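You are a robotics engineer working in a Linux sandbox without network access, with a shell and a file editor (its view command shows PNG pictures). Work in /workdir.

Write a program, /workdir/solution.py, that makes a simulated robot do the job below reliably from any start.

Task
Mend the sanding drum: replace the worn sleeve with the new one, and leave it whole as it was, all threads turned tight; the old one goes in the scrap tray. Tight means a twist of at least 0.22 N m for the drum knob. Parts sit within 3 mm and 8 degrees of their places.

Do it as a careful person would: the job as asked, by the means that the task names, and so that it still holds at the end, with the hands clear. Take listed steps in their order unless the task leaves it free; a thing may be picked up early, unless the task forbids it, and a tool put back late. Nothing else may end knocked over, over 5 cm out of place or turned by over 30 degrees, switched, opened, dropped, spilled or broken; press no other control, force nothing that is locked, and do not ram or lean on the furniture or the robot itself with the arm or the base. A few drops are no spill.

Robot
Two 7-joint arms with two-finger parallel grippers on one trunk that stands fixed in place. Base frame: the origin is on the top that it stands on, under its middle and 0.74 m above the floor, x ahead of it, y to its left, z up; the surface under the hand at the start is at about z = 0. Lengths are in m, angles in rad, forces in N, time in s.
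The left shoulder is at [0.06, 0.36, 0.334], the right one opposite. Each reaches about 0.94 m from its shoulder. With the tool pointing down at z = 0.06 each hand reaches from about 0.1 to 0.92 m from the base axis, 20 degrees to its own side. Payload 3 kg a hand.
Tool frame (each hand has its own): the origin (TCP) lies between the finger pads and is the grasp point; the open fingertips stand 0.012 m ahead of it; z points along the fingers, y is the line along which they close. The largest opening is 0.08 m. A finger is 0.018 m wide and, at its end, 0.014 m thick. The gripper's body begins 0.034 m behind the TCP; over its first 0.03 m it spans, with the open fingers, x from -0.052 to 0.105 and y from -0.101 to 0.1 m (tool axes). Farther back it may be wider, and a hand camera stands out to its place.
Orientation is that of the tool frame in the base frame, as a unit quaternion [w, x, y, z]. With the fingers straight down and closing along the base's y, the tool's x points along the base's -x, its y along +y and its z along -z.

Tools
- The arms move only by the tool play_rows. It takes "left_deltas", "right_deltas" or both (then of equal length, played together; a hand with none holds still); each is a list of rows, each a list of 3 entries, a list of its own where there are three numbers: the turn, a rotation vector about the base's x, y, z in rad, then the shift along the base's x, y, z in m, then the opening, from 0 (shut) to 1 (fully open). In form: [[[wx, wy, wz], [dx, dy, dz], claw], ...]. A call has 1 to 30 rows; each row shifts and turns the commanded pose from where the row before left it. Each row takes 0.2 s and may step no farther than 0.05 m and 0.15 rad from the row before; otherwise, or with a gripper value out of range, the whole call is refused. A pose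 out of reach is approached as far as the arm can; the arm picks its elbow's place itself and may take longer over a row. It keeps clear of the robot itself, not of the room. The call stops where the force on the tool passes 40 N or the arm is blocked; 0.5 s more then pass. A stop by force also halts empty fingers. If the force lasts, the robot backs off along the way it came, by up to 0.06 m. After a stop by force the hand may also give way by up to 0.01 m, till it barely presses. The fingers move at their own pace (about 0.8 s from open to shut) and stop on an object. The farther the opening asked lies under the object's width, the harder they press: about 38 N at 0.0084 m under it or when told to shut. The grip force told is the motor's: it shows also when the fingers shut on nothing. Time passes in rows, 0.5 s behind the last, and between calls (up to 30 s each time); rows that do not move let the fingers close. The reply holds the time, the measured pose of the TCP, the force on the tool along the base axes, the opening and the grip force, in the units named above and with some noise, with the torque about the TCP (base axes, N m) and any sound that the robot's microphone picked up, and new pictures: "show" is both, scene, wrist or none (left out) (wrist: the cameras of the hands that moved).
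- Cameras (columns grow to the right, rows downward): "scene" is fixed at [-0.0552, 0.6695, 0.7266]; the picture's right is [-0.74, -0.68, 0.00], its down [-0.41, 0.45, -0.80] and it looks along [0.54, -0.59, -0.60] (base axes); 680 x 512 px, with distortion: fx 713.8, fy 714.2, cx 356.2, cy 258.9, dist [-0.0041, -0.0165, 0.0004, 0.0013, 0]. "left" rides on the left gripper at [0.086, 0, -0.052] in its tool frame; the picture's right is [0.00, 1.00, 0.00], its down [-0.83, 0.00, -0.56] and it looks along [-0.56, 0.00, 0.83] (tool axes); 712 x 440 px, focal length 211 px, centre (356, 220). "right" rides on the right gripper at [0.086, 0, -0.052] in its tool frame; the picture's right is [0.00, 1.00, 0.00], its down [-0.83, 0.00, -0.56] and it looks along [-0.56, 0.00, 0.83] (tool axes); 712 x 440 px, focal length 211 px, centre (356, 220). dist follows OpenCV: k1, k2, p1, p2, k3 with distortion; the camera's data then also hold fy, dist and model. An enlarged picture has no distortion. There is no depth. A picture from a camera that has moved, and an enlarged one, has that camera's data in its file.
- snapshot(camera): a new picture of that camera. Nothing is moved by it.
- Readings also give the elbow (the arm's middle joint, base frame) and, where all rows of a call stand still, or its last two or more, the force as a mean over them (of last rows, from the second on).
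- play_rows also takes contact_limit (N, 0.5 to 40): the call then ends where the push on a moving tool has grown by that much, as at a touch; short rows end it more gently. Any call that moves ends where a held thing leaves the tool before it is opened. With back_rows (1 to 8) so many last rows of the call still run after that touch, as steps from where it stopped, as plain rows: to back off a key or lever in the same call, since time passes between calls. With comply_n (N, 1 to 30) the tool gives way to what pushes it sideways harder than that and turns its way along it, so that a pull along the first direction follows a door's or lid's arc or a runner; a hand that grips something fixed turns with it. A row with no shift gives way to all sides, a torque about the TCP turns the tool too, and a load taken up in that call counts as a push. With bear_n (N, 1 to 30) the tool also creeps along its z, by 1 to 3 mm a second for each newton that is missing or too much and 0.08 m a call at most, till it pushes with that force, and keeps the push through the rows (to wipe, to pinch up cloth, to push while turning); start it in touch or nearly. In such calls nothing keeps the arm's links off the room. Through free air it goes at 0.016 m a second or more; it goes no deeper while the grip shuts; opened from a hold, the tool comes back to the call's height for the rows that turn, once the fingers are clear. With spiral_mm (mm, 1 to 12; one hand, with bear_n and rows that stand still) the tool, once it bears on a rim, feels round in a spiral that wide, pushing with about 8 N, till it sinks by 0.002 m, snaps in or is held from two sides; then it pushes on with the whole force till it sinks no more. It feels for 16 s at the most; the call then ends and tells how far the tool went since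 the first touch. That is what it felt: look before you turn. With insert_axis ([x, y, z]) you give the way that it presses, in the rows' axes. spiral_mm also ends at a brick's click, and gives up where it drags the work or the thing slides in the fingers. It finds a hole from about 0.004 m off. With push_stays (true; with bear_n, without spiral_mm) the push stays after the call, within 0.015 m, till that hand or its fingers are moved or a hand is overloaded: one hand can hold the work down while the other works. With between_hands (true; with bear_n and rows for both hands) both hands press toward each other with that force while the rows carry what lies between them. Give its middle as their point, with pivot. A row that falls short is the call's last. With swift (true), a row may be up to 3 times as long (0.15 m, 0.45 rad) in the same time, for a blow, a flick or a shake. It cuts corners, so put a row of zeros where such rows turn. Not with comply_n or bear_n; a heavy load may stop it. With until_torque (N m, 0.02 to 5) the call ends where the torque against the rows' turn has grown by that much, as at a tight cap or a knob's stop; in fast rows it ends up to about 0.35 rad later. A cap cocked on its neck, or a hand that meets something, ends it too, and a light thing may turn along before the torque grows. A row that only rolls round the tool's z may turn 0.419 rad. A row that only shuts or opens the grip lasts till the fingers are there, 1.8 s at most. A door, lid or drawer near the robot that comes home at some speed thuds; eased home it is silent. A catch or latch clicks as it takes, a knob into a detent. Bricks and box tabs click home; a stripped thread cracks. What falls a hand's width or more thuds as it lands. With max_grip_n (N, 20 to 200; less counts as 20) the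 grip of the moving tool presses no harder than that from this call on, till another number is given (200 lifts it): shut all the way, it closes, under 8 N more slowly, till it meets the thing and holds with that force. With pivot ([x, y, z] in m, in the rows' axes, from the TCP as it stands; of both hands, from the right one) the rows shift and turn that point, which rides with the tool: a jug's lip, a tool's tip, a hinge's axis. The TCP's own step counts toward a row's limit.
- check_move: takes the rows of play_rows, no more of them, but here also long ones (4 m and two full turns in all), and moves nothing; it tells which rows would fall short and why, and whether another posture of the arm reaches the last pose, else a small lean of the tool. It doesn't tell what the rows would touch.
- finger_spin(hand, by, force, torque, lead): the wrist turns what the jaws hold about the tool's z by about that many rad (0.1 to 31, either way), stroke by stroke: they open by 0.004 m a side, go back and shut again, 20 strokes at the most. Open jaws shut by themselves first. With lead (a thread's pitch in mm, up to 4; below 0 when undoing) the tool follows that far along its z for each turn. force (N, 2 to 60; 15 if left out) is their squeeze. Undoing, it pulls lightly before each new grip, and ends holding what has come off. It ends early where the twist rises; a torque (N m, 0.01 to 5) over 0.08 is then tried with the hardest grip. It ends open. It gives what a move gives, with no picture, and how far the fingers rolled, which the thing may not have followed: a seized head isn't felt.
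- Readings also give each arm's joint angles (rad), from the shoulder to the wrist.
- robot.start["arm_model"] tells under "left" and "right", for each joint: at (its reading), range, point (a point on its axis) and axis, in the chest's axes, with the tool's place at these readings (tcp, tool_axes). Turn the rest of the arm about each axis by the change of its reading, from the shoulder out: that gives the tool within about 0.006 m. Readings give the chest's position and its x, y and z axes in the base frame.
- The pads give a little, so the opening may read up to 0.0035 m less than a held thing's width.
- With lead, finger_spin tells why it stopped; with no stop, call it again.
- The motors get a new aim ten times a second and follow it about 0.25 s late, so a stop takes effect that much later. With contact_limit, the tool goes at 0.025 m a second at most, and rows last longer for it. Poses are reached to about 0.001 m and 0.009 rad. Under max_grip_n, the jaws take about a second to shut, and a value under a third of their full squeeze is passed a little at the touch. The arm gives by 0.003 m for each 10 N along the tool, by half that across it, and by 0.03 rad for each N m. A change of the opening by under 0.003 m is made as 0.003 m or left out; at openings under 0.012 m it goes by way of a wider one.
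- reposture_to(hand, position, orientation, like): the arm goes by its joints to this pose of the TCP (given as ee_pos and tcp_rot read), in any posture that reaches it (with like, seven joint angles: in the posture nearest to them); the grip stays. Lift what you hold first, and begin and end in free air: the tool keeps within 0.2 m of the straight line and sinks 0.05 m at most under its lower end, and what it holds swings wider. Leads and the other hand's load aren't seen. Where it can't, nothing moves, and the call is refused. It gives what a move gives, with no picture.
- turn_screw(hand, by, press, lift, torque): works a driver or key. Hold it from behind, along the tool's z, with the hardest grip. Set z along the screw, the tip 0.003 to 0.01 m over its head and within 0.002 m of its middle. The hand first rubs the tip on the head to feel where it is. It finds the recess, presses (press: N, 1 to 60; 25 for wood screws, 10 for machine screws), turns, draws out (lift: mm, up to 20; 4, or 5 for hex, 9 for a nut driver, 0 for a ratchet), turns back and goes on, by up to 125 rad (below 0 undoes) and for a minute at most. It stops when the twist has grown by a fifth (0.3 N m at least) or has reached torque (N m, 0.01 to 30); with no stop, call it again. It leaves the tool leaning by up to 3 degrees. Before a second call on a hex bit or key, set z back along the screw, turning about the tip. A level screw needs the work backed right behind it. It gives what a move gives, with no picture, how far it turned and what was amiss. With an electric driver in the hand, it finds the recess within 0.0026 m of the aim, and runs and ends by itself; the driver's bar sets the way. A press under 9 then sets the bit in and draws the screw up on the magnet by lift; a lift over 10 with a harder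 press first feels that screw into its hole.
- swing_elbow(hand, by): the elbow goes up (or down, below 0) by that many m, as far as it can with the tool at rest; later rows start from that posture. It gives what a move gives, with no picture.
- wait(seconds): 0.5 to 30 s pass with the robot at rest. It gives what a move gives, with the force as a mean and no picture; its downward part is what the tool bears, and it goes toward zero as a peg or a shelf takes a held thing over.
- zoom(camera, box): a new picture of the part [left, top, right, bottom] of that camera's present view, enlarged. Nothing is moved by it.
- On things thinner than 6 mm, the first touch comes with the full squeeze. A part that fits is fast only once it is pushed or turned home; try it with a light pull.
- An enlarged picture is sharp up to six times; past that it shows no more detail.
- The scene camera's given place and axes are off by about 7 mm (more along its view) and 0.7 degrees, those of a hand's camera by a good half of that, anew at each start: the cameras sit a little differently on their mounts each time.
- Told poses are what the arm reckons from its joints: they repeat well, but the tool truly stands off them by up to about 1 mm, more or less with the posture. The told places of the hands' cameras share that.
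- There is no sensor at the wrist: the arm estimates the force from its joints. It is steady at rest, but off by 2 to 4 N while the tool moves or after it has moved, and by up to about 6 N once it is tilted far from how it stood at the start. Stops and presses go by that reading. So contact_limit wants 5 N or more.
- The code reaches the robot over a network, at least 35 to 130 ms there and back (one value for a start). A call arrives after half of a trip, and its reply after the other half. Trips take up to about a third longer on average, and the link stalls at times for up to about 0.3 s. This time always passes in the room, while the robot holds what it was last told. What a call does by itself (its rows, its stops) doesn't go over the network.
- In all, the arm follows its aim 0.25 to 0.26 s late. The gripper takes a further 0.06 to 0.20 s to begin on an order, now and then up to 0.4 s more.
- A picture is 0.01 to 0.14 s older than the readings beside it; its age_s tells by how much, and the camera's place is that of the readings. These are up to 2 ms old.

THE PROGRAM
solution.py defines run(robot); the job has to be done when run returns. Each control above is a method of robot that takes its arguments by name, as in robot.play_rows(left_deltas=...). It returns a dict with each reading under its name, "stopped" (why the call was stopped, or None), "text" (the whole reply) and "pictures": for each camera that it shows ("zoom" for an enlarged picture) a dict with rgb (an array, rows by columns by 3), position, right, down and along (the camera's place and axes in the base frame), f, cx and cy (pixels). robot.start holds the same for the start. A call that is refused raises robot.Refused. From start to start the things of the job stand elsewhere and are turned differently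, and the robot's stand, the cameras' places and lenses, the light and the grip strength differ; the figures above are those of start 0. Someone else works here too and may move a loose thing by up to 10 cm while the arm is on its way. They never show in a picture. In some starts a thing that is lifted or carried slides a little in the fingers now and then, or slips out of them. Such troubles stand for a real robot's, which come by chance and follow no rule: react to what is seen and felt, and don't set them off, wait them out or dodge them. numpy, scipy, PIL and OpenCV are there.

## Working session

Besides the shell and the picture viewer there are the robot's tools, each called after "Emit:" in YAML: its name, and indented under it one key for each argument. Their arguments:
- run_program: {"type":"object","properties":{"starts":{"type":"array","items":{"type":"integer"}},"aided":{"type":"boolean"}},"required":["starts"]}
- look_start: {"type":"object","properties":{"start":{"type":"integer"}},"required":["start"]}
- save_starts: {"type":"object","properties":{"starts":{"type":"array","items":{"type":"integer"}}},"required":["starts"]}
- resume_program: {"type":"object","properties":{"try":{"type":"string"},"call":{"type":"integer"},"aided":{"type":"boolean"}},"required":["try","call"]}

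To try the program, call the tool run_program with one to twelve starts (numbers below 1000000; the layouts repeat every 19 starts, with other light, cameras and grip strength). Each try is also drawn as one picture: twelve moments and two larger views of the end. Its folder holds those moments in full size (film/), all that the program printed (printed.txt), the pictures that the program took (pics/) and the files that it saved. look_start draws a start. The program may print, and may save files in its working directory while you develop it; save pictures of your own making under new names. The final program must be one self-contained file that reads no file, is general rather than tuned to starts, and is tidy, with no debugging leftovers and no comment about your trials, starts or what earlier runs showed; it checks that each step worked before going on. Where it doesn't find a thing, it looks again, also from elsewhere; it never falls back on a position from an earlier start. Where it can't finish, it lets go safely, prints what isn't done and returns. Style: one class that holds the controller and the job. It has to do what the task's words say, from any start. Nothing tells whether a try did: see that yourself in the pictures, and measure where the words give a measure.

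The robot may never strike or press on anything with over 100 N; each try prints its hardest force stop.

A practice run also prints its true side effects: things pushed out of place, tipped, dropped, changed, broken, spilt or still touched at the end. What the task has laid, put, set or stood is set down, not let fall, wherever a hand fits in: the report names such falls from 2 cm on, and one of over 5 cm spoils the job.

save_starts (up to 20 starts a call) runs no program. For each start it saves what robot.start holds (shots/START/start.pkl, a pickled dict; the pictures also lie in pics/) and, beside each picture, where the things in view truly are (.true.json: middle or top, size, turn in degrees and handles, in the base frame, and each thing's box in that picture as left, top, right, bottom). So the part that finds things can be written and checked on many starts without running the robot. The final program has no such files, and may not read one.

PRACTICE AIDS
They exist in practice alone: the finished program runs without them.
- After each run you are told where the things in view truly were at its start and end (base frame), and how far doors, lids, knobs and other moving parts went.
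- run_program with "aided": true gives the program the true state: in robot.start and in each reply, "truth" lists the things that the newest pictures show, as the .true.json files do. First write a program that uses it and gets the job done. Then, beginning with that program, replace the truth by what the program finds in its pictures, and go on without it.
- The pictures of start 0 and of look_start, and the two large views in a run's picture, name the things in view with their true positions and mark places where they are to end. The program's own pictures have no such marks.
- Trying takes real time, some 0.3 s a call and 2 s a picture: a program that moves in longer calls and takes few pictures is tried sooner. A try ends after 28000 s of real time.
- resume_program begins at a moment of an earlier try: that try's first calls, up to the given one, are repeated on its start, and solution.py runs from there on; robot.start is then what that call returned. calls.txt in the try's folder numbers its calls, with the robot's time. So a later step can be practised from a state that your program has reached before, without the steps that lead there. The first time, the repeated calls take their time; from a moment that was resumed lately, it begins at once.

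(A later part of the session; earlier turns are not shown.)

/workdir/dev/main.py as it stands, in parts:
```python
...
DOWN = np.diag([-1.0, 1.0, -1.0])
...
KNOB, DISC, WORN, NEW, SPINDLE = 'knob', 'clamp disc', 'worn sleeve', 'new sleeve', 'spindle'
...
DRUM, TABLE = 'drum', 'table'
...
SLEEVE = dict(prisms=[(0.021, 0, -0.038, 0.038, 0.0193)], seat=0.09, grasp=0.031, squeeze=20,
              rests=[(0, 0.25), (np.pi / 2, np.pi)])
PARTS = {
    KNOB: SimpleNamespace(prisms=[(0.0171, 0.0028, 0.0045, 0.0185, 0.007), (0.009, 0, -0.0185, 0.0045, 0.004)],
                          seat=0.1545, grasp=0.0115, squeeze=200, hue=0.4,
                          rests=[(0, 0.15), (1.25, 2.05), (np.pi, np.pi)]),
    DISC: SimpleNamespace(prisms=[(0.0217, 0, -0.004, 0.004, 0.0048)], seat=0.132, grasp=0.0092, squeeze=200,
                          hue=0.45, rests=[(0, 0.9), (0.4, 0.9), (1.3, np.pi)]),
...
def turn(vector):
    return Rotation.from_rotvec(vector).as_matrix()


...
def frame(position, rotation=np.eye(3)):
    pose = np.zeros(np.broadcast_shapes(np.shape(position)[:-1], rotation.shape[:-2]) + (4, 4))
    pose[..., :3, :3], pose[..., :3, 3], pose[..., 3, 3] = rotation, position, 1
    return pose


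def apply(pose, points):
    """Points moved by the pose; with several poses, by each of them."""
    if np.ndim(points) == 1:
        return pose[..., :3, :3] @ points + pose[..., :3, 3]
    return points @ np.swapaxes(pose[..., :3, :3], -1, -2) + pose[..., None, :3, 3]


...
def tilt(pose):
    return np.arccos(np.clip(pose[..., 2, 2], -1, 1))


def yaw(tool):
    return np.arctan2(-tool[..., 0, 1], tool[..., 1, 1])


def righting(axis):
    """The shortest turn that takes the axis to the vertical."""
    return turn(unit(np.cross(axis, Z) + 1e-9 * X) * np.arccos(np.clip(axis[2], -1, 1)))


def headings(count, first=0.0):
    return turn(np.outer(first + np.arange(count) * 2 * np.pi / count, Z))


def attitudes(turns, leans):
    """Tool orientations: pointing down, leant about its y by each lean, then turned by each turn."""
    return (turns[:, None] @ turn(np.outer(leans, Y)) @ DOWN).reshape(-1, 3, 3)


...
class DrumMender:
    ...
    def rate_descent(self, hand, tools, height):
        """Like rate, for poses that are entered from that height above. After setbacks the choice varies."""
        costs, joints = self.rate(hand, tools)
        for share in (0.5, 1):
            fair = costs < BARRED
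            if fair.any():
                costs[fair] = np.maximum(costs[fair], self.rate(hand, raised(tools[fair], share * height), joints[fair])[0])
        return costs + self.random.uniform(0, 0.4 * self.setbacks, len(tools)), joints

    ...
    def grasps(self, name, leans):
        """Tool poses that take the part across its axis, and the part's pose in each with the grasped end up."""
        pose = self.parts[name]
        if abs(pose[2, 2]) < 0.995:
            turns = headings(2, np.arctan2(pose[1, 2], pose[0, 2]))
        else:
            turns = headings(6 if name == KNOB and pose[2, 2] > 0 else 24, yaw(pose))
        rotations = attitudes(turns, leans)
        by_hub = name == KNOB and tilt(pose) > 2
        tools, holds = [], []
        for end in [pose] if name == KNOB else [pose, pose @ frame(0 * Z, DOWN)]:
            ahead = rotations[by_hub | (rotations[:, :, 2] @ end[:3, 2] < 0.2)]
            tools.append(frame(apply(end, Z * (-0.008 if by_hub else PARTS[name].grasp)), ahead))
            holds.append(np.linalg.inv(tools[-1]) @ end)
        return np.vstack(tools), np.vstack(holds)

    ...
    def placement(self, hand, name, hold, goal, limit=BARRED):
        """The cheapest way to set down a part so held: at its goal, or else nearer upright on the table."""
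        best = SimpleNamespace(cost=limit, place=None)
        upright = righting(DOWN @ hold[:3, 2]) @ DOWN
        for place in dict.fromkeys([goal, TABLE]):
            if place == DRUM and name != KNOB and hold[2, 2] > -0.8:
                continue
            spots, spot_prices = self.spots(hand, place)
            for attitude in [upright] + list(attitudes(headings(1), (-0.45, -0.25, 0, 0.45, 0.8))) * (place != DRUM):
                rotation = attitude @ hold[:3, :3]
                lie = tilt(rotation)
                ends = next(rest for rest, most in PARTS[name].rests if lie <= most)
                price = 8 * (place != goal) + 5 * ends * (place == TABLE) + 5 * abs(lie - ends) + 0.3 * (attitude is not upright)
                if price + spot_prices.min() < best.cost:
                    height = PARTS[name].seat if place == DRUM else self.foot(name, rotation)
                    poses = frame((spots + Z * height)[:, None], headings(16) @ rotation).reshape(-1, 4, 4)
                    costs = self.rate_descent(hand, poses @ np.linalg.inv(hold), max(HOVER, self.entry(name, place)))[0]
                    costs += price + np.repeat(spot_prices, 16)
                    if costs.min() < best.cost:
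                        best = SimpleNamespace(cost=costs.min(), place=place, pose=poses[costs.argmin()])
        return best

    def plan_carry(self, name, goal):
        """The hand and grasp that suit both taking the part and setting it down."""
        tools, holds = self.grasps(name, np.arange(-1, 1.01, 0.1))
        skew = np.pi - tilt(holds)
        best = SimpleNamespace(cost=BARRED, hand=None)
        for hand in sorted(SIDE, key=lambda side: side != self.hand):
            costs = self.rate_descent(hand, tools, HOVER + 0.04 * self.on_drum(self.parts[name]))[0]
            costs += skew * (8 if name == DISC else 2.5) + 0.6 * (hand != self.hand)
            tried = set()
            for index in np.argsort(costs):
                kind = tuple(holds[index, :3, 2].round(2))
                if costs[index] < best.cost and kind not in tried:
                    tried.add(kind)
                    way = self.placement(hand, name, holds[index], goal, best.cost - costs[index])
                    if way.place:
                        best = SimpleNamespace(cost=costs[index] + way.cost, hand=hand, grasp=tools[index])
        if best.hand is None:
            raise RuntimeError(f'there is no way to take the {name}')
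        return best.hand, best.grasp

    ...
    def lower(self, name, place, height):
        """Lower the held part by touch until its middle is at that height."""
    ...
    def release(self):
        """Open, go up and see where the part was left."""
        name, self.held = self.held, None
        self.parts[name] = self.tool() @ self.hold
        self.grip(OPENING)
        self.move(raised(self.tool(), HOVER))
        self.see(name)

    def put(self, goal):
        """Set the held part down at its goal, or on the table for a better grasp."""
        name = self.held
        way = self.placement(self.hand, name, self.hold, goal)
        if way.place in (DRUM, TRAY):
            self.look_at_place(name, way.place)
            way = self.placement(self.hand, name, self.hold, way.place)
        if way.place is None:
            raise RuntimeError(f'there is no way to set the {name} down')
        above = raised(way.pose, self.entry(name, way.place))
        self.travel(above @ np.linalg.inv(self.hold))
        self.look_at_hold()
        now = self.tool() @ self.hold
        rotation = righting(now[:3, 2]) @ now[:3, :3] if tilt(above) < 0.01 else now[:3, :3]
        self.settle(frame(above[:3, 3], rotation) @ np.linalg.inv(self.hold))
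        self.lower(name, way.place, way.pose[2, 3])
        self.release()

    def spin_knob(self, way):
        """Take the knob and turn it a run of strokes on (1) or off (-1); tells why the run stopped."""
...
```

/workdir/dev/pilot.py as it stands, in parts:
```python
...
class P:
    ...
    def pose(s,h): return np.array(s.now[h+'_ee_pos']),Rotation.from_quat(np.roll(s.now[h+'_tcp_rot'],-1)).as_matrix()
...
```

View /workdir/dev/t.png

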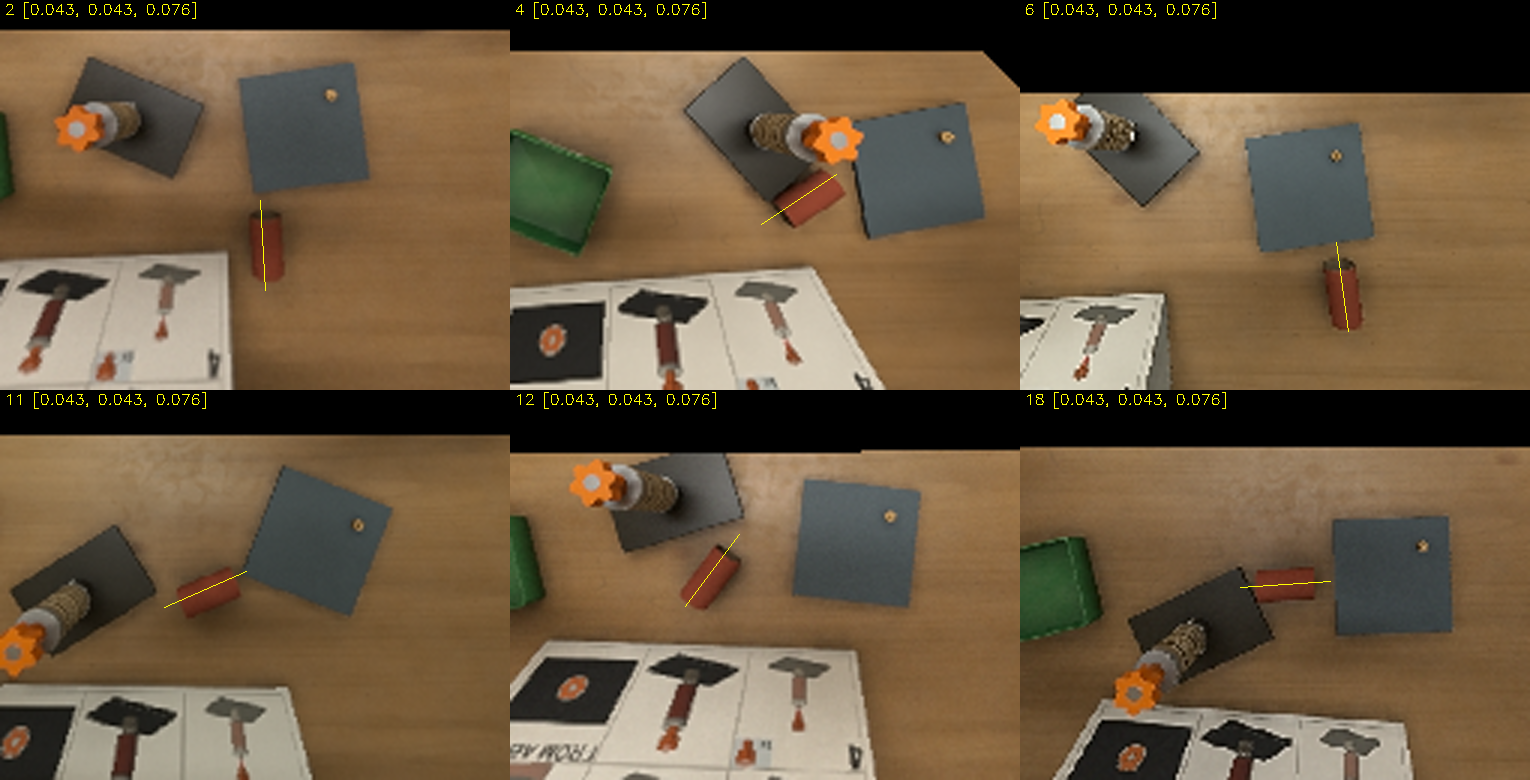

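```bash
cd /workdir && python3 - <<'EOF'
s=open('dev/main.py').read()
def rep(a,b):
    global s
    assert s.count(a)==1,(s.count(a),a); s=s.replace(a,b)
rep('''        if abs(pose[2, 2]) < 0.995:
            turns = headings(2, np.arctan2(pose[1, 2], pose[0, 2]))
        else:
            turns = headings(6 if name == KNOB and pose[2, 2] > 0 else 24, yaw(pose))
        rotations = attitudes(turns, leans)
        by_hub = name == KNOB and tilt(pose) > 2
''','''        lying, by_hub = abs(pose[2, 2]) < 0.6, name == KNOB and tilt(pose) > 2
        if abs(pose[2, 2]) < 0.995:
            rolls = turn(np.outer((0, -0.25, 0.25) if lying else [0], pose[:3, 2]))
            turns = np.vstack(rolls[:, None] @ headings(2, np.arctan2(pose[1, 2], pose[0, 2])))
        else:
            turns = headings(6 if name == KNOB and not by_hub else 24, yaw(pose))
        rotations = attitudes(turns, leans)
''')
rep('''            tools.append(frame(apply(end, Z * (-0.008 if by_hub else PARTS[name].grasp)), ahead))
''','''            point = apply(end, Z * (-0.008 if by_hub else PARTS[name].grasp))
            tools.append(frame(point + Z * 0.005 * lying, ahead))
''')
rep('''            for attitude in [upright] + list(attitudes(headings(1), (-0.45, -0.25, 0, 0.45, 0.8))) * (place != DRUM):
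                rotation = attitude @ hold[:3, :3]
                lie = tilt(rotation)
                ends = next(rest for rest, most in PARTS[name].rests if lie <= most)
                price = 8 * (place != goal) + 5 * ends * (place == TABLE) + 5 * abs(lie - ends) + 0.3 * (attitude is not upright)
''','''            lies = np.unique(np.outer(PARTS[name].rests, [-1, 1])) if place != DRUM else [0]
            for lie in sorted(lies, key=abs):
                rotation = turn(Y * lie) @ upright
                ends = next(rest for rest, most in PARTS[name].rests if abs(lie) <= most)
                price = 10 * (place != goal) + 6 * ends * (place == TABLE) + 9 * abs(abs(lie) - ends)
''')
rep("upright = righting(DOWN @ hold[:3, 2]) @ DOWN\n","upright = righting(DOWN @ hold[:3, 2]) @ DOWN @ hold[:3, :3]\n")
rep("rests=[(0, 0.25), (np.pi / 2, np.pi)]","rests=[(0, 0.2), (np.pi / 2, np.pi)]")
rep("rests=[(0, 0.15), (1.25, 2.05), (np.pi, np.pi)]","rests=[(0, 0.12), (1.25, 2.0), (np.pi, np.pi)]")
rep('''        return costs + self.random.uniform(0, 0.4 * self.setbacks, len(tools)), joints''',
'''        costs += 1.5 * (np.pi - tilt(tools)) ** 2 + 4 * np.abs(tools[:, 2, 1])
        return costs + self.random.uniform(0, 0.4 * self.setbacks, len(tools)), joints''')
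rep("costs += skew * (8 if name == DISC else 2.5) + 0.6 * (hand != self.hand)","costs += 1.5 * (skew > 0.05) + skew * (8 if name == DISC else 1) + 0.6 * (hand != self.hand)")
rep('''        self.lower(name, way.place, way.pose[2, 3])
        self.release()
''','''        self.lower(name, way.place, way.pose[2, 3])
        self.release()
        self.setbacks += way.place != goal and tilt(self.parts[name]) > 1
''')
open('dev/main.py','w').write(s)
EOF
python3 dev/tp.py
```

```text
 0 rr | r 0.0>0.0 table lie0.0 c3 1s [0.21 0.2 ] | l 0.0>0.0 scrap lie0.0 c2 2s | r 0.3>0.3 drum lie0.0 c1 2s
 1 rr | r 0.0>0.0 table lie0.0 c4 1s [ 0.51 -0.26] | l 0.0>0.0 scrap lie0.0 c1 5s | r 0.0>0.0 drum lie0.0 c2 1s
 2 rr | l 0.0>0.0 table lie0.0 c5 2s [ 0.36 -0.1 ] | l 0.0>0.0 scrap lie0.0 c1 3s | r 0.3>1.3 table lie0.0 c14 3s [0.45 0.2 ]
 3 rr | r 0.0>0.0 table lie0.0 c4 1s [0.21 0.11] | l 0.0>0.0 scrap lie0.0 c1 3s | r 0.0>0.0 drum lie0.0 c2 1s
 4 rr | r 0.0>0.0 table lie0.0 c4 1s [0.36 0.05] | r 0.0>0.0 scrap lie0.0 c3 1s | r 0.6>0.6 table lie1.6 c22 3s [ 0.18 -0.01]
 5 rr | r 0.0>0.0 table lie0.0 c3 1s [0.24 0.11] | l 0.0>0.0 scrap lie0.0 c2 4s | r 0.0>0.0 drum lie0.0 c2 1s
 6 ll | l 0.0>0.0 table lie0.0 c3 2s [ 0.39 -0.16] | l 0.0>0.0 scrap lie0.0 c1 4s | l 0.4>1.2 table lie0.0 c13 7s [0.42 0.05]
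 7 rr | l 0.0>0.0 table lie0.0 c4 2s [ 0.36 -0.12] | l 0.0>0.0 scrap lie0.0 c2 6s | r 0.0>0.0 drum lie0.0 c2 1s
 8 rr | r 0.0>0.0 table lie0.0 c3 1s [0.24 0.13] | l 0.0>0.0 scrap lie0.0 c2 4s | r 0.0>0.0 drum lie0.0 c2 1s
 9 rr | r 0.0>0.0 table lie0.0 c4 2s [0.39 0.06] | l 0.0>0.0 scrap lie0.0 c2 4s | r 0.0>0.0 drum lie0.0 c2 1s
10 rr | r 0.0>0.0 table lie0.0 c4 1s [ 0.54 -0.26] | l 0.0>0.0 scrap lie0.0 c1 4s | r 0.0>0.0 drum lie0.0 c2 1s
11 rr | r 0.0>0.0 table lie0.0 c4 1s [0.24 0.07] | l 0.0>0.0 scrap lie0.0 c1 4s | r 0.7>0.9 table lie0.0 c13 4s [0.21 0.04]
12 rr | r 0.0>0.0 table lie0.0 c4 1s [ 0.54 -0.3 ] | l 0.0>0.0 scrap lie0.0 c2 3s | r 0.2>1.6 table lie0.0 c16 4s [ 0.51 -0.36]
13 rr | r 0.0>0.0 table lie0.0 c4 1s [ 0.54 -0.28] | l 0.0>0.0 scrap lie0.0 c2 4s | r 0.0>0.0 drum lie0.0 c2 1s
14 rr | r 0.0>0.0 table lie0.0 c4 1s [ 0.54 -0.32] | l 0.0>0.0 scrap lie0.0 c1 3s | r 0.0>0.0 drum lie0.0 c2 1s
15 rr | r 0.0>0.0 table lie0.0 c4 1s [ 0.54 -0.26] | l 0.0>0.0 scrap lie0.0 c2 4s | r 0.0>0.0 drum lie0.0 c2 1s
16 rr | r 0.0>0.0 table lie0.0 c3 1s [0.42 0.07] | r 0.3>0.3 scrap lie0.0 c2 3s | r 0.0>0.0 drum lie0.0 c2 1s
17 rr | l 0.0>0.0 table lie0.0 c3 2s [ 0.24 -0.09] | l 0.0>0.0 scrap lie0.0 c1 4s | r 0.0>0.0 drum lie0.0 c2 1s
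18 rr | r 0.0>0.0 table lie0.0 c3 1s [0.24 0.08] | l 0.0>0.0 scrap lie0.0 c2 3s | r 0.7>0.9 table lie0.0 c13 5s [0.21 0.11]
```

```bash
cd /workdir; wc dev/main.py dev/tail.py; cat dev/main.py | head -480
```

```text
 1007  6127 52351 dev/main.py
   53   241  3950 dev/tail.py
 1060  6368 56301 total
"""Mend a sanding drum: swap its worn sleeve for the new one and screw it together again.

Poses are 4x4 matrices in the base frame. A part's pose lies at its middle, with z along its axis.
"""
from functools import partial
from itertools import product
from types import SimpleNamespace

import cv2
import numpy as np
from scipy.optimize import least_squares
from scipy.spatial import cKDTree
from scipy.spatial.transform import Rotation

X, Y, Z = np.eye(3)
DOWN = np.diag([-1.0, 1.0, -1.0])
SIDE = {'left': 1, 'right': -1}
KNOB, DISC, WORN, NEW, SPINDLE = 'knob', 'clamp disc', 'worn sleeve', 'new sleeve', 'spindle'
LEAFLET, BASE, TRAY, BOARD = 'leaflet', 'drum base', 'scrap tray', 'spares board'
DRUM, TABLE = 'drum', 'table'

# prisms: (radius, depth of six lobes, low z, high z, radius of a ring on the end faces)
# seat: height of the middle on the drum; grasp: z of the grasp point; squeeze: most grip force
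# rests: (tilt at rest, greatest tilt from which it falls there); hue: least share of its own colour
SLEEVE = dict(prisms=[(0.021, 0, -0.038, 0.038, 0.0193)], seat=0.09, grasp=0.031, squeeze=20,
              rests=[(0, 0.2), (np.pi / 2, np.pi)])
PARTS = {
    KNOB: SimpleNamespace(prisms=[(0.0171, 0.0028, 0.0045, 0.0185, 0.007), (0.009, 0, -0.0185, 0.0045, 0.004)],
                          seat=0.1545, grasp=0.0115, squeeze=200, hue=0.4,
                          rests=[(0, 0.12), (1.25, 2.0), (np.pi, np.pi)]),
    DISC: SimpleNamespace(prisms=[(0.0217, 0, -0.004, 0.004, 0.0048)], seat=0.132, grasp=0.0092, squeeze=200,
                          hue=0.45, rests=[(0, 0.9), (0.4, 0.9), (1.3, np.pi)]),
    WORN: SimpleNamespace(hue=0.33, **SLEEVE),
    NEW: SimpleNamespace(hue=0.05, **SLEEVE),
    SPINDLE: SimpleNamespace(prisms=[(0.004, 0, 0.025, 0.0495, 0.003), (0.019, 0, -0.048, 0.025, 0.0173)],
                             seat=0.1, hue=0.4, rests=[]),
}
# Length, width and height; of the leaflet, the strip along its foot.
FIXTURES = {LEAFLET: (0.43, 0.04, 0), BASE: (0.17, 0.11, 0.012), TRAY: (0.15, 0.12, 0.035), BOARD: (0.16, 0.16, 0.009)}
TRAY_FLOOR = 0.004
STUD_TOP = 0.15
PITCH_MM = 1.25
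TIGHT = 0.35        # twist given to the knob, N m
OPENING = 0.066     # between the open fingers
HOVER = 0.06        # height over a grasp from which the part is looked at
HEADROOM = 0.28     # greatest height of the TCP
BARRED = 100        # cost of a pose that can't be taken
ROUNDS = 14         # most goes at one step of the job
SCALE = 4000        # pixels per metre in a close-up
CELL = 0.004        # cell size of the map of the table


def unit(vector):
    return vector / np.maximum(np.linalg.norm(vector, axis=-1, keepdims=True), 1e-12)


def wrap(angle):
    return (angle + np.pi) % (2 * np.pi) - np.pi


def turn(vector):
    return Rotation.from_rotvec(vector).as_matrix()


def angles(rotation):
    return Rotation.from_matrix(rotation).as_rotvec()


def frame(position, rotation=np.eye(3)):
    pose = np.zeros(np.broadcast_shapes(np.shape(position)[:-1], rotation.shape[:-2]) + (4, 4))
    pose[..., :3, :3], pose[..., :3, 3], pose[..., 3, 3] = rotation, position, 1
    return pose


def apply(pose, points):
    """Points moved by the pose; with several poses, by each of them."""
    if np.ndim(points) == 1:
        return pose[..., :3, :3] @ points + pose[..., :3, 3]
    return points @ np.swapaxes(pose[..., :3, :3], -1, -2) + pose[..., None, :3, 3]


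def raised(pose, height):
    return frame(Z * height) @ pose


def tilt(pose):
    return np.arccos(np.clip(pose[..., 2, 2], -1, 1))


def yaw(tool):
    return np.arctan2(-tool[..., 0, 1], tool[..., 1, 1])


def righting(axis):
    """The shortest turn that takes the axis to the vertical."""
    return turn(unit(np.cross(axis, Z) + 1e-9 * X) * np.arccos(np.clip(axis[2], -1, 1)))


def headings(count, first=0.0):
    return turn(np.outer(first + np.arange(count) * 2 * np.pi / count, Z))


def attitudes(turns, leans):
    """Tool orientations: pointing down, leant about its y by each lean, then turned by each turn."""
    return (turns[:, None] @ turn(np.outer(leans, Y)) @ DOWN).reshape(-1, 3, 3)


def grid(xs, ys, zs):
    return np.array(list(product(xs, ys, zs)), float)


def balls(points, radius):
    return np.c_[points, np.full(len(points), radius)]


MAP = np.stack(np.meshgrid(np.arange(-0.1, 0.76, CELL), np.arange(-0.7, 0.7, CELL), 0, indexing='ij'), -1)[:, :, 0]
# The open hand as balls in the tool frame: fingertips, which may graze, fingers, body, camera and wrist.
HAND = np.vstack([
    balls(grid((-0.009, 0.009), (-0.047, -0.033, 0.033, 0.047), [0.012]), -0.002),
    balls(grid((-0.009, 0.009), (-0.049, -0.034, 0.034, 0.049), (0, -0.012)), 0.001),
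    balls(grid((-0.009, 0.009), (-0.06, 0.06), [-0.024]), 0.001),
    balls(grid(np.linspace(-0.052, 0.035, 4), np.linspace(-0.1, 0.1, 9), (-0.034, -0.07, -0.105)), 0.002),
    balls(grid((0.07, 0.105), (-0.04, 0, 0.04), (-0.034, -0.08)), 0.002),
    balls(grid([0], [0], (-0.14, -0.2, -0.25)), 0.055),
])


class DrumMender:
    """Controller and job. A step that goes wrong raises RuntimeError and is taken up again."""

    def __init__(self, robot):
        self.robot = robot
        self.now = dict(robot.start)
        self.arms = robot.start['arm_model']
        self.random = np.random.default_rng(0)
        self.hand = 'right'
        self.claw = {hand: 1.0 for hand in SIDE}
        self.camera = {hand: self.as_view(robot.start['pictures'][hand], np.linalg.inv(self.tool(hand)))
                       for hand in SIDE}
        self.mount = {hand: np.eye(4) for hand in SIDE}     # correction of each camera's place
        self.wood = {}                                      # colour of the table in each camera
        self.fixtures = {}
        self.parts = {}                                     # poses of the parts that lie at a known place
        self.held = None
        self.hold = None                                    # pose of the held part in the tool frame
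        self.setbacks = 0

    # ------------------------------------------------------------------ readings and arm model

    def call(self, control, **arguments):
        reply = getattr(self.robot, control)(**arguments)
        self.now.update(reply)
        return reply

    def tool(self, hand=None):
        hand = hand or self.hand
        rotation = Rotation.from_quat(np.roll(self.now[hand + '_tcp_rot'], -1)).as_matrix()
        return frame(self.now[hand + '_ee_pos'], rotation)

    def width(self):
        return self.now[self.hand + '_grip_width']

    def shoulder(self, hand):
        return np.add(self.arms[hand]['point'][0], self.now['chest position'])[:2]

    def chain(self, hand, joints):
        """Joint points, joint axes and tool pose for each row of joint angles."""
        arm = self.arms[hand]
        pose = frame(np.tile(self.now['chest position'], (len(joints), 1)))
        points, axes = [], []
        for point, axis, angle in zip(np.array(arm['point']), unit(np.array(arm['axis'])), (joints - arm['at']).T):
            points.append(apply(pose, point))
            axes.append(pose[:, :3, :3] @ axis)
            rotation = turn(np.outer(angle, axis))
            pose = pose @ frame(point - rotation @ point, rotation)
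        return np.stack(points, 1), np.stack(axes, 1), pose @ frame(arm['tcp'], np.transpose(arm['tool_axes']))

    def solve(self, hand, tools, joints=None):
        """Joint angles for the tool poses, elbow up and upper arm unrolled, and whether each is reached."""
        low, high = np.transpose(self.arms[hand]['range'])
        if joints is None:
            bearing = np.angle((apply(tools, -0.2 * Z)[:, :2] - self.shoulder(hand)) @ [1, 1j])
            middle = (low[6] + high[6]) / 2
            joints = np.tile([0, -0.2, 0, 2.3, 0, 1.0, 0], (len(tools), 1))
            joints[:, 0] = -SIDE[hand] * bearing
            joints[:, 6] = middle + wrap(SIDE[hand] * (yaw(tools) - bearing) - middle)
        for _ in range(16):
            points, axes, at = self.chain(hand, joints)
            miss = np.c_[tools[:, :3, 3] - at[:, :3, 3],
                         0.3 * angles(tools[:, :3, :3] @ np.swapaxes(at[:, :3, :3], 1, 2))]
            slope = np.dstack([np.cross(axes, at[:, None, :3, 3] - points), 0.3 * axes])
            slope[:, 2] = 0
            step = (slope @ np.linalg.solve(np.swapaxes(slope, 1, 2) @ slope + 1e-4 * np.eye(6), miss[..., None]))[..., 0]
            joints = np.clip(joints + step / np.maximum(1, np.abs(step).max(1, keepdims=True) / 0.4), low, high)
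        return joints, np.linalg.norm(miss, axis=1) < 0.002

    # ------------------------------------------------------------------ room to move

    def leaflet_face(self):
        """Frame at the middle of the leaflet's foot: y out of its face, z up along it."""
        return self.fixtures[LEAFLET] @ frame(Y * FIXTURES[LEAFLET][1] / 2, turn(X * np.pi / 6))

    def obstacles(self, hand):
        """Blocks and cylinders, as (pose, half sizes, whether round)."""
        other = self.tool('left' if hand == 'right' else 'right')
        found = [(frame([*self.shoulder(side), 0]), (0.135, 0.135, 0.42 if side == hand else 0.7), True) for side in SIDE]
        found += [(np.eye(4), (0.09, 0.09, 1), True), (frame(apply(other, -0.14 * Z)), (0.13, 0.13, 0.16), True)]
        for name, pose in self.fixtures.items():
            length, width, height = FIXTURES[name]
            if name == LEAFLET:
                found.append((self.leaflet_face() @ frame([0, -0.1, 0.153]), (length / 2, 0.1, 0.153), False))
                found.append((frame(X * (pose[0, 3] + 1.18)), (1, 2, 2), False))
            elif name == TRAY:
                for side in (-0.5, 0.5):
                    found.append((pose @ frame(X * side * length), (0.004, width / 2, height), False))
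                    found.append((pose @ frame(Y * side * width), (length / 2, 0.004, height), False))
            else:
                found.append((pose, (length / 2, width / 2, height), False))
        for name, pose in self.parts.items():
            for radius, lobe, low, high, _ in PARTS[name].prisms:
                found.append((pose @ frame(Z * (low + high) / 2), (radius + lobe, radius + lobe, (high - low) / 2), True))
        return found

    def gaps(self, hand, points):
        """Distances of the points from each obstacle, along a new first axis."""
        gaps = []
        for pose, half, is_round in self.obstacles(hand):
            x, y, z = np.moveaxis(np.abs(apply(np.linalg.inv(pose), points)), -1, 0)
            if is_round:
                x, y = np.hypot(x, y), 0 * y
            over = np.stack([x - half[0], y - half[1], z - half[2]])
            gaps.append(np.linalg.norm(np.maximum(over, 0), axis=0) + np.minimum(over.max(axis=0), 0))
        return np.array(gaps)

    @staticmethod
    def rims(name):
        """Points round the edges of the part, in its own frame."""
        return np.vstack([headings(24)[:, :, 0] * (radius + lobe / 2) + Z * z
                          for radius, lobe, low, high, _ in PARTS[name].prisms for z in (low, high)])

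    def size(self, name):
        return np.linalg.norm(self.rims(name), axis=1).max()

    def foot(self, name, pose):
        """How far the part reaches below its middle."""
        return -np.min(self.rims(name) @ pose[2, :3])

    def rate(self, hand, tools, seeds=None, laden=False):
        """Cost of each tool pose, by how near it comes to obstacles and joint limits; and its joint angles."""
        joints, reached = self.solve(hand, tools, seeds)
        low, high = np.transpose(self.arms[hand]['range'])
        slack = np.min([*(joints - low).T, *(high - joints).T, joints[:, 3] - 0.35, joints[:, 5] - 0.1], axis=0)
        fair = reached & (slack > 0.1) & (tools[:, 2, 3] < HEADROOM + 0.001)
        costs = np.full(len(tools), 10.0 * BARRED)
        if fair.any():
            body = np.vstack([HAND, balls(apply(self.hold, self.rims(self.held)[::2]), 0.002)]) if laden else HAND
            links = self.chain(hand, joints[fair])[0]
            forearm = links[:, 5:6] + (links[:, 3:4] - links[:, 5:6]) * [[0], [0.3]]
            points = np.hstack([apply(tools[fair], body[:, :3]), forearm])
            gaps = (np.vstack([self.gaps(hand, points), points[None, ..., 2]]) - np.r_[body[:, 3], 0.065, 0.065]).min(axis=2)
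            costs[fair] = (2 * np.exp(-np.maximum(gaps, 0) / 0.01).sum(axis=0) + 2 * np.exp(-slack[fair] / 0.2)
                           + BARRED * (gaps.min(axis=0) < 0))
        return costs, joints

    def rate_descent(self, hand, tools, height):
        """Like rate, for poses that are entered from that height above. After setbacks the choice varies."""
        costs, joints = self.rate(hand, tools)
        for share in (0.5, 1):
            fair = costs < BARRED
            if fair.any():
                costs[fair] = np.maximum(costs[fair], self.rate(hand, raised(tools[fair], share * height), joints[fair])[0])
        costs += 1.5 * (np.pi - tilt(tools)) ** 2 + 4 * np.abs(tools[:, 2, 1])
        return costs + self.random.uniform(0, 0.4 * self.setbacks, len(tools)), joints

    # ------------------------------------------------------------------ moving

    def play(self, rows, **options):
        """Play (turn, shift) rows with the working hand; tells whether they were stopped."""
        rows = [[list(map(float, spin)), list(map(float, shift)), self.claw[self.hand]] for spin, shift in rows]
        return self.after_move(self.call('play_rows', **{self.hand + '_deltas': rows}, **options))

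    def after_move(self, reply):
        stopped = reply['stopped'] or ''
        if self.held and (self.width() < 0.012 or 'left the tool' in stopped):
            name, self.held = self.held, None
            raise RuntimeError(f'the {name} slipped out of the fingers')
        return bool(stopped)

    def move(self, goal, touch=None):
        """Go straight to the pose. With touch (N) it stops at that push, and tells whether it did."""
        start = self.tool()
        spin, shift = angles(goal[:3, :3] @ start[:3, :3].T), goal[:3, 3] - start[:3, 3]
        count = int(np.clip(max(np.linalg.norm(shift) / (0.004 if touch else 0.02), np.linalg.norm(spin) / 0.1), 0, 29)) + 1
        stopped = self.play([(spin / count, shift / count)] * count, **({'contact_limit': touch} if touch else {}))
        if not (stopped and touch) and np.linalg.norm(self.tool()[:3, 3] - goal[:3, 3]) > 0.008:
            raise RuntimeError('the hand did not get where it was sent')
        return stopped

    def settle(self, goal, touch=None):
        """Like move, but corrects what the arm falls short."""
        for _ in range(4):
            miss = np.linalg.inv(goal) @ self.tool()
            if np.linalg.norm(miss[:3, 3]) < 0.0004 and np.linalg.norm(angles(miss[:3, :3])) < 0.005:
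                break
            if self.move(goal, touch):
                return True
        return False

    def grip(self, opening, **options):
        self.claw[self.hand] = opening / 0.08
        self.play([(0 * Z, 0 * Z)] * 2, **options)

    def travel(self, goal):
        """Go up as far as clears everything, across with the wrist well out from the shoulder, and down."""
        hand, start = self.hand, self.tool()
        first, last = np.array(self.now[hand + '_joint angles']), self.solve(hand, goal[None])[0][0]
        share = np.linspace(0, 1, 41)[:, None]
        seeds = first + share * (last - first)
        rotations = self.chain(hand, seeds)[2][:, :3, :3]
        rotations[-1] = goal[:3, :3]
        here, there = (apply(pose, -0.2 * Z)[:2] - self.shoulder(hand) for pose in (start, goal))
        wrist = here + share * (there - here)
        reach = np.linalg.norm(wrist, axis=1, keepdims=True)
        track = self.shoulder(hand) + wrist * np.maximum(1, min(0.35, *reach[[0, -1], 0]) / reach) + 0.2 * rotations[:, :2, 2]
        options = []
        for height in np.unique(np.minimum(max(start[2, 3], goal[2, 3]) + np.arange(0, 0.27, 0.03), HEADROOM)):
            path = frame(np.c_[track, np.full(len(track), height)], rotations)
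            costs, joints = self.rate(hand, path, seeds, laden=bool(self.held))
            options.append((costs[1:].max() + 2 * height, path, joints))
        cost, path, joints = min(options, key=lambda option: option[0])
        if cost >= BARRED:
            raise RuntimeError('there is no clear way')
        if abs(path[0, 2, 3] - start[2, 3]) > 0.003:
            self.move(raised(start, path[0, 2, 3] - start[2, 3]))
        length, change = np.linalg.norm(np.diff(track, axis=0), axis=1).sum(), np.abs(last - first)
        if length < 0.12 and change[2] < 0.15 and change.max() < 0.5:
            if goal[2, 3] < path[-1, 2, 3] - 0.003:
                self.move(path[-1])
        else:
            count = int(max(length / 0.16, change[2] / 0.25, change[4] / 0.6)) + 1
            for index in np.linspace(0, len(path) - 1, count + 1)[1:].round().astype(int):
                orientation = np.roll(Rotation.from_matrix(path[index, :3, :3]).as_quat(), 1)
                if self.after_move(self.call('reposture_to', hand=hand, position=path[index, :3, 3].tolist(),
                                             orientation=orientation.tolist(), like=joints[index].tolist())):
                    raise RuntimeError('the arm was stopped on its way')
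        self.move(goal)

    def go_to_best(self, tools, prices):
        costs = self.rate(self.hand, tools, laden=bool(self.held))[0] + prices
        costs += self.random.uniform(0, 0.2 * self.setbacks, len(tools))
        if costs.min() >= BARRED:
            raise RuntimeError('the hand has no room there')
        self.travel(tools[costs.argmin()])

    def go_look(self, target, offset, heading=None):
        """Go where the target lies at that offset in the tool frame, turned to the heading if there is room."""
        heading = yaw(self.tool()) if heading is None else heading
        rotations = attitudes(headings(24, heading), np.arange(-0.6, 0.61, 0.2))
        tools = frame(target - rotations @ offset, rotations)
        self.go_to_best(tools, 4 * (np.pi - tilt(tools)) + 0.6 * np.abs(wrap(yaw(tools) - heading)))

    def rest(self):
        """Take the working hand out to its own side."""
        x, y = self.shoulder(self.hand)
        self.go_to_best(frame([x + 0.19, y + 0.28 * SIDE[self.hand], 0.26], attitudes(headings(12), [0])), 0)

    def use(self, hand):
        if hand != self.hand:
            self.rest()
            self.hand = hand

    # ------------------------------------------------------------------ pictures

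    @staticmethod
    def as_view(picture, shift):
        """A picture with the place and projection matrix of its camera, moved by shift."""
        f = picture['f']
        lens = np.array([[f, 0, picture['cx'] - 0.5], [0, f, picture['cy'] - 0.5], [0, 0, 1]])
        axes = np.array([picture['right'], picture['down'], picture['along']])
        return SimpleNamespace(rgb=np.asarray(picture['rgb'], np.float32), lens=lens @ axes @ shift[:3, :3].T,
                               eye=apply(shift, np.array(picture['position'])))

    def picture(self, box=None):
        """A new view from the working hand's camera: the whole, or the box enlarged."""
        if box is None:
            picture = self.call('snapshot', camera=self.hand)['pictures'][self.hand]
        else:
            picture = self.call('zoom', camera=self.hand, box=box)['pictures']['zoom']
        return self.as_view(picture, self.tool() @ self.mount[self.hand] @ np.linalg.inv(self.tool()))

    @staticmethod
    def project(view, points):
        rays = (points - view.eye) @ view.lens.T
        return rays[..., :2] / np.maximum(rays[..., 2:], 1e-3)

    @staticmethod
    def tint(rgb, blur=0.7, floor=8):
        """Log ratios of red and of blue to green, and log brightness."""
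        red, green, blue = np.moveaxis(np.log(cv2.GaussianBlur(rgb, (0, 0), blur) + floor), -1, 0)
        return np.stack([red - green, blue - green, green], -1)

    def coloured(self, name, view):
        """Which pixels have the thing's colour, judged against the wood of the table."""
        red, blue, light = np.moveaxis(self.tint(view.rgb) - self.wood[self.hand], -1, 0)
        green, slate = (red < -0.42) & (blue < 0.15), (red < -0.27) & (blue > 0.33)
        grey = (red < -0.06) & (blue > 0.12) & ~green & ~slate
        orange = (red > 0.2) & (red + 0.6 * blue < 0.33)
        return {KNOB: orange, DISC: grey & (light > -0.55), WORN: (np.abs(red) < 0.14) & (np.abs(blue) < 0.25),
                NEW: red + 0.6 * blue > 0.33, SPINDLE: light < -0.5, LEAFLET: grey | orange,
                BASE: grey & (light < 0.1), TRAY: green, BOARD: slate}[name]

    def close_up(self, target, radius):
        """Zoom in on a ball round the target; None if that is out of the picture."""
        camera, middle = self.camera[self.hand], apply(np.linalg.inv(self.tool()), target)
        size = camera.rgb.shape[1::-1]
        spot = self.project(camera, middle)
        if np.any(spot < 15) or np.any(spot + 15 > size):
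            return None
        rim = self.project(camera, middle + radius * headings(12)[:, 0] @ righting(unit(middle - camera.eye)))
        box = np.clip([rim.min(axis=0) - 4, rim.max(axis=0) + 4], 0, size)
        return self.face(self.picture(box.astype(int).ravel().tolist()), target, radius)

    def face(self, view, target, radius):
        """Warp a view to look straight at the target, and index its edges by place and direction."""
        along = unit(target - view.eye)
        right = unit(np.cross(view.lens[1], along))
        f, half = SCALE * np.linalg.norm(target - view.eye), int(radius * SCALE)
        lens = np.array([[f, 0, half], [0, f, half], [0, 0, 1]]) @ [right, np.cross(along, right), along]
        rgb = cv2.warpPerspective(view.rgb, lens @ np.linalg.inv(view.lens), (2 * half, 2 * half),
                                  borderMode=cv2.BORDER_REPLICATE)
        tint = self.tint(rgb, blur=1.2, floor=25)
        du, dv = (cv2.Sobel(tint, cv2.CV_32F, i, 1 - i) * [150, 150, 200] for i in (1, 0))
        v, u = np.nonzero(cv2.Canny(du.astype(np.int16), dv.astype(np.int16), 10, 20, L2gradient=True))
        course = 8 * np.exp(1j * np.angle(-np.sum((du[v, u] + 1j * dv[v, u]) ** 2, axis=1)))
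        edges = np.vstack([np.c_[u, v, course.real, course.imag], [-99, -99, 0, 0]])
        return SimpleNamespace(rgb=rgb, lens=lens, eye=view.eye, edges=cKDTree(edges))

    @staticmethod
    def outline(name, eye):
        """Points and directions of the part's edges that show from the eye, all in the part's frame."""
        angle = np.linspace(0, 2 * np.pi, 120, endpoint=False)
        outward = np.c_[np.cos(angle), np.sin(angle), 0 * angle]
        pieces = []
        for radius, lobe, low, high, ring in PARTS[name].prisms:
            wall = outward * (radius + lobe * np.cos(6 * angle))[:, None]
            along = unit(np.roll(wall, -1, 0) - np.roll(wall, 1, 0))
            front = np.sum(np.cross(along, Z) * (eye - wall), axis=1) > 0
            for z, shows in ((high, eye[2] > high), (low, eye[2] < low)):
                pieces.append(np.c_[wall + Z * z, along][front | shows][::1 + int(0.02 / radius)])
                if shows:
                    pieces.append(np.c_[outward * ring + Z * z, np.cross(Z, outward)][::1 + int(0.03 / ring)])
            for point in wall[front != np.roll(front, 1)]:
                pieces += [np.r_[point + Z * z, Z][None] for z in np.arange(low + 0.001, high, 0.002)]
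        points, tangents = np.hsplit(np.vstack(pieces), 2)
        rays = points[:, None] + unit(eye - points)[:, None] * np.arange(0.001, 0.08, 0.002)[:, None]
        distance, bearing = np.hypot(rays[..., 0], rays[..., 1]), np.arctan2(rays[..., 1], rays[..., 0])
        hidden = np.zeros(len(points), bool)
        for radius, lobe, low, high, _ in PARTS[name].prisms:
            inside = distance < radius + lobe * np.cos(6 * bearing) - 0.0003
            hidden |= np.any(inside & (rays[..., 2] > low) & (rays[..., 2] < high), axis=1)
        return points[~hidden], tangents[~hidden]

    def fit(self, view, name, guess, shift, lean):
        """Score (0 to 1) and pose, near the guess, at which the part's outline lies best on the view's edges."""
        spread = np.r_[shift, shift, min(shift, 0.004), lean, lean, 0.3 * (name == KNOB)]

        def posed(steps):
            steps = steps * spread
            rotations = guess[:3, :3] @ turn(steps[:, 3:] * (X + Y)) @ turn(steps[:, 3:] * Z)
            return frame(guess[:3, 3] + steps[:, :3], rotations)

        def pixels(steps, points):
            return self.project(view, apply(posed(steps), points))

        def visible(steps):
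            return self.outline(name, apply(np.linalg.inv(posed(steps)[0]), view.eye))

        def match(steps, points, tangents, reach):
            at = pixels(steps, points)
            along = unit(pixels(steps, points + 1e-4 * tangents) - at) @ [1, 1j]
```

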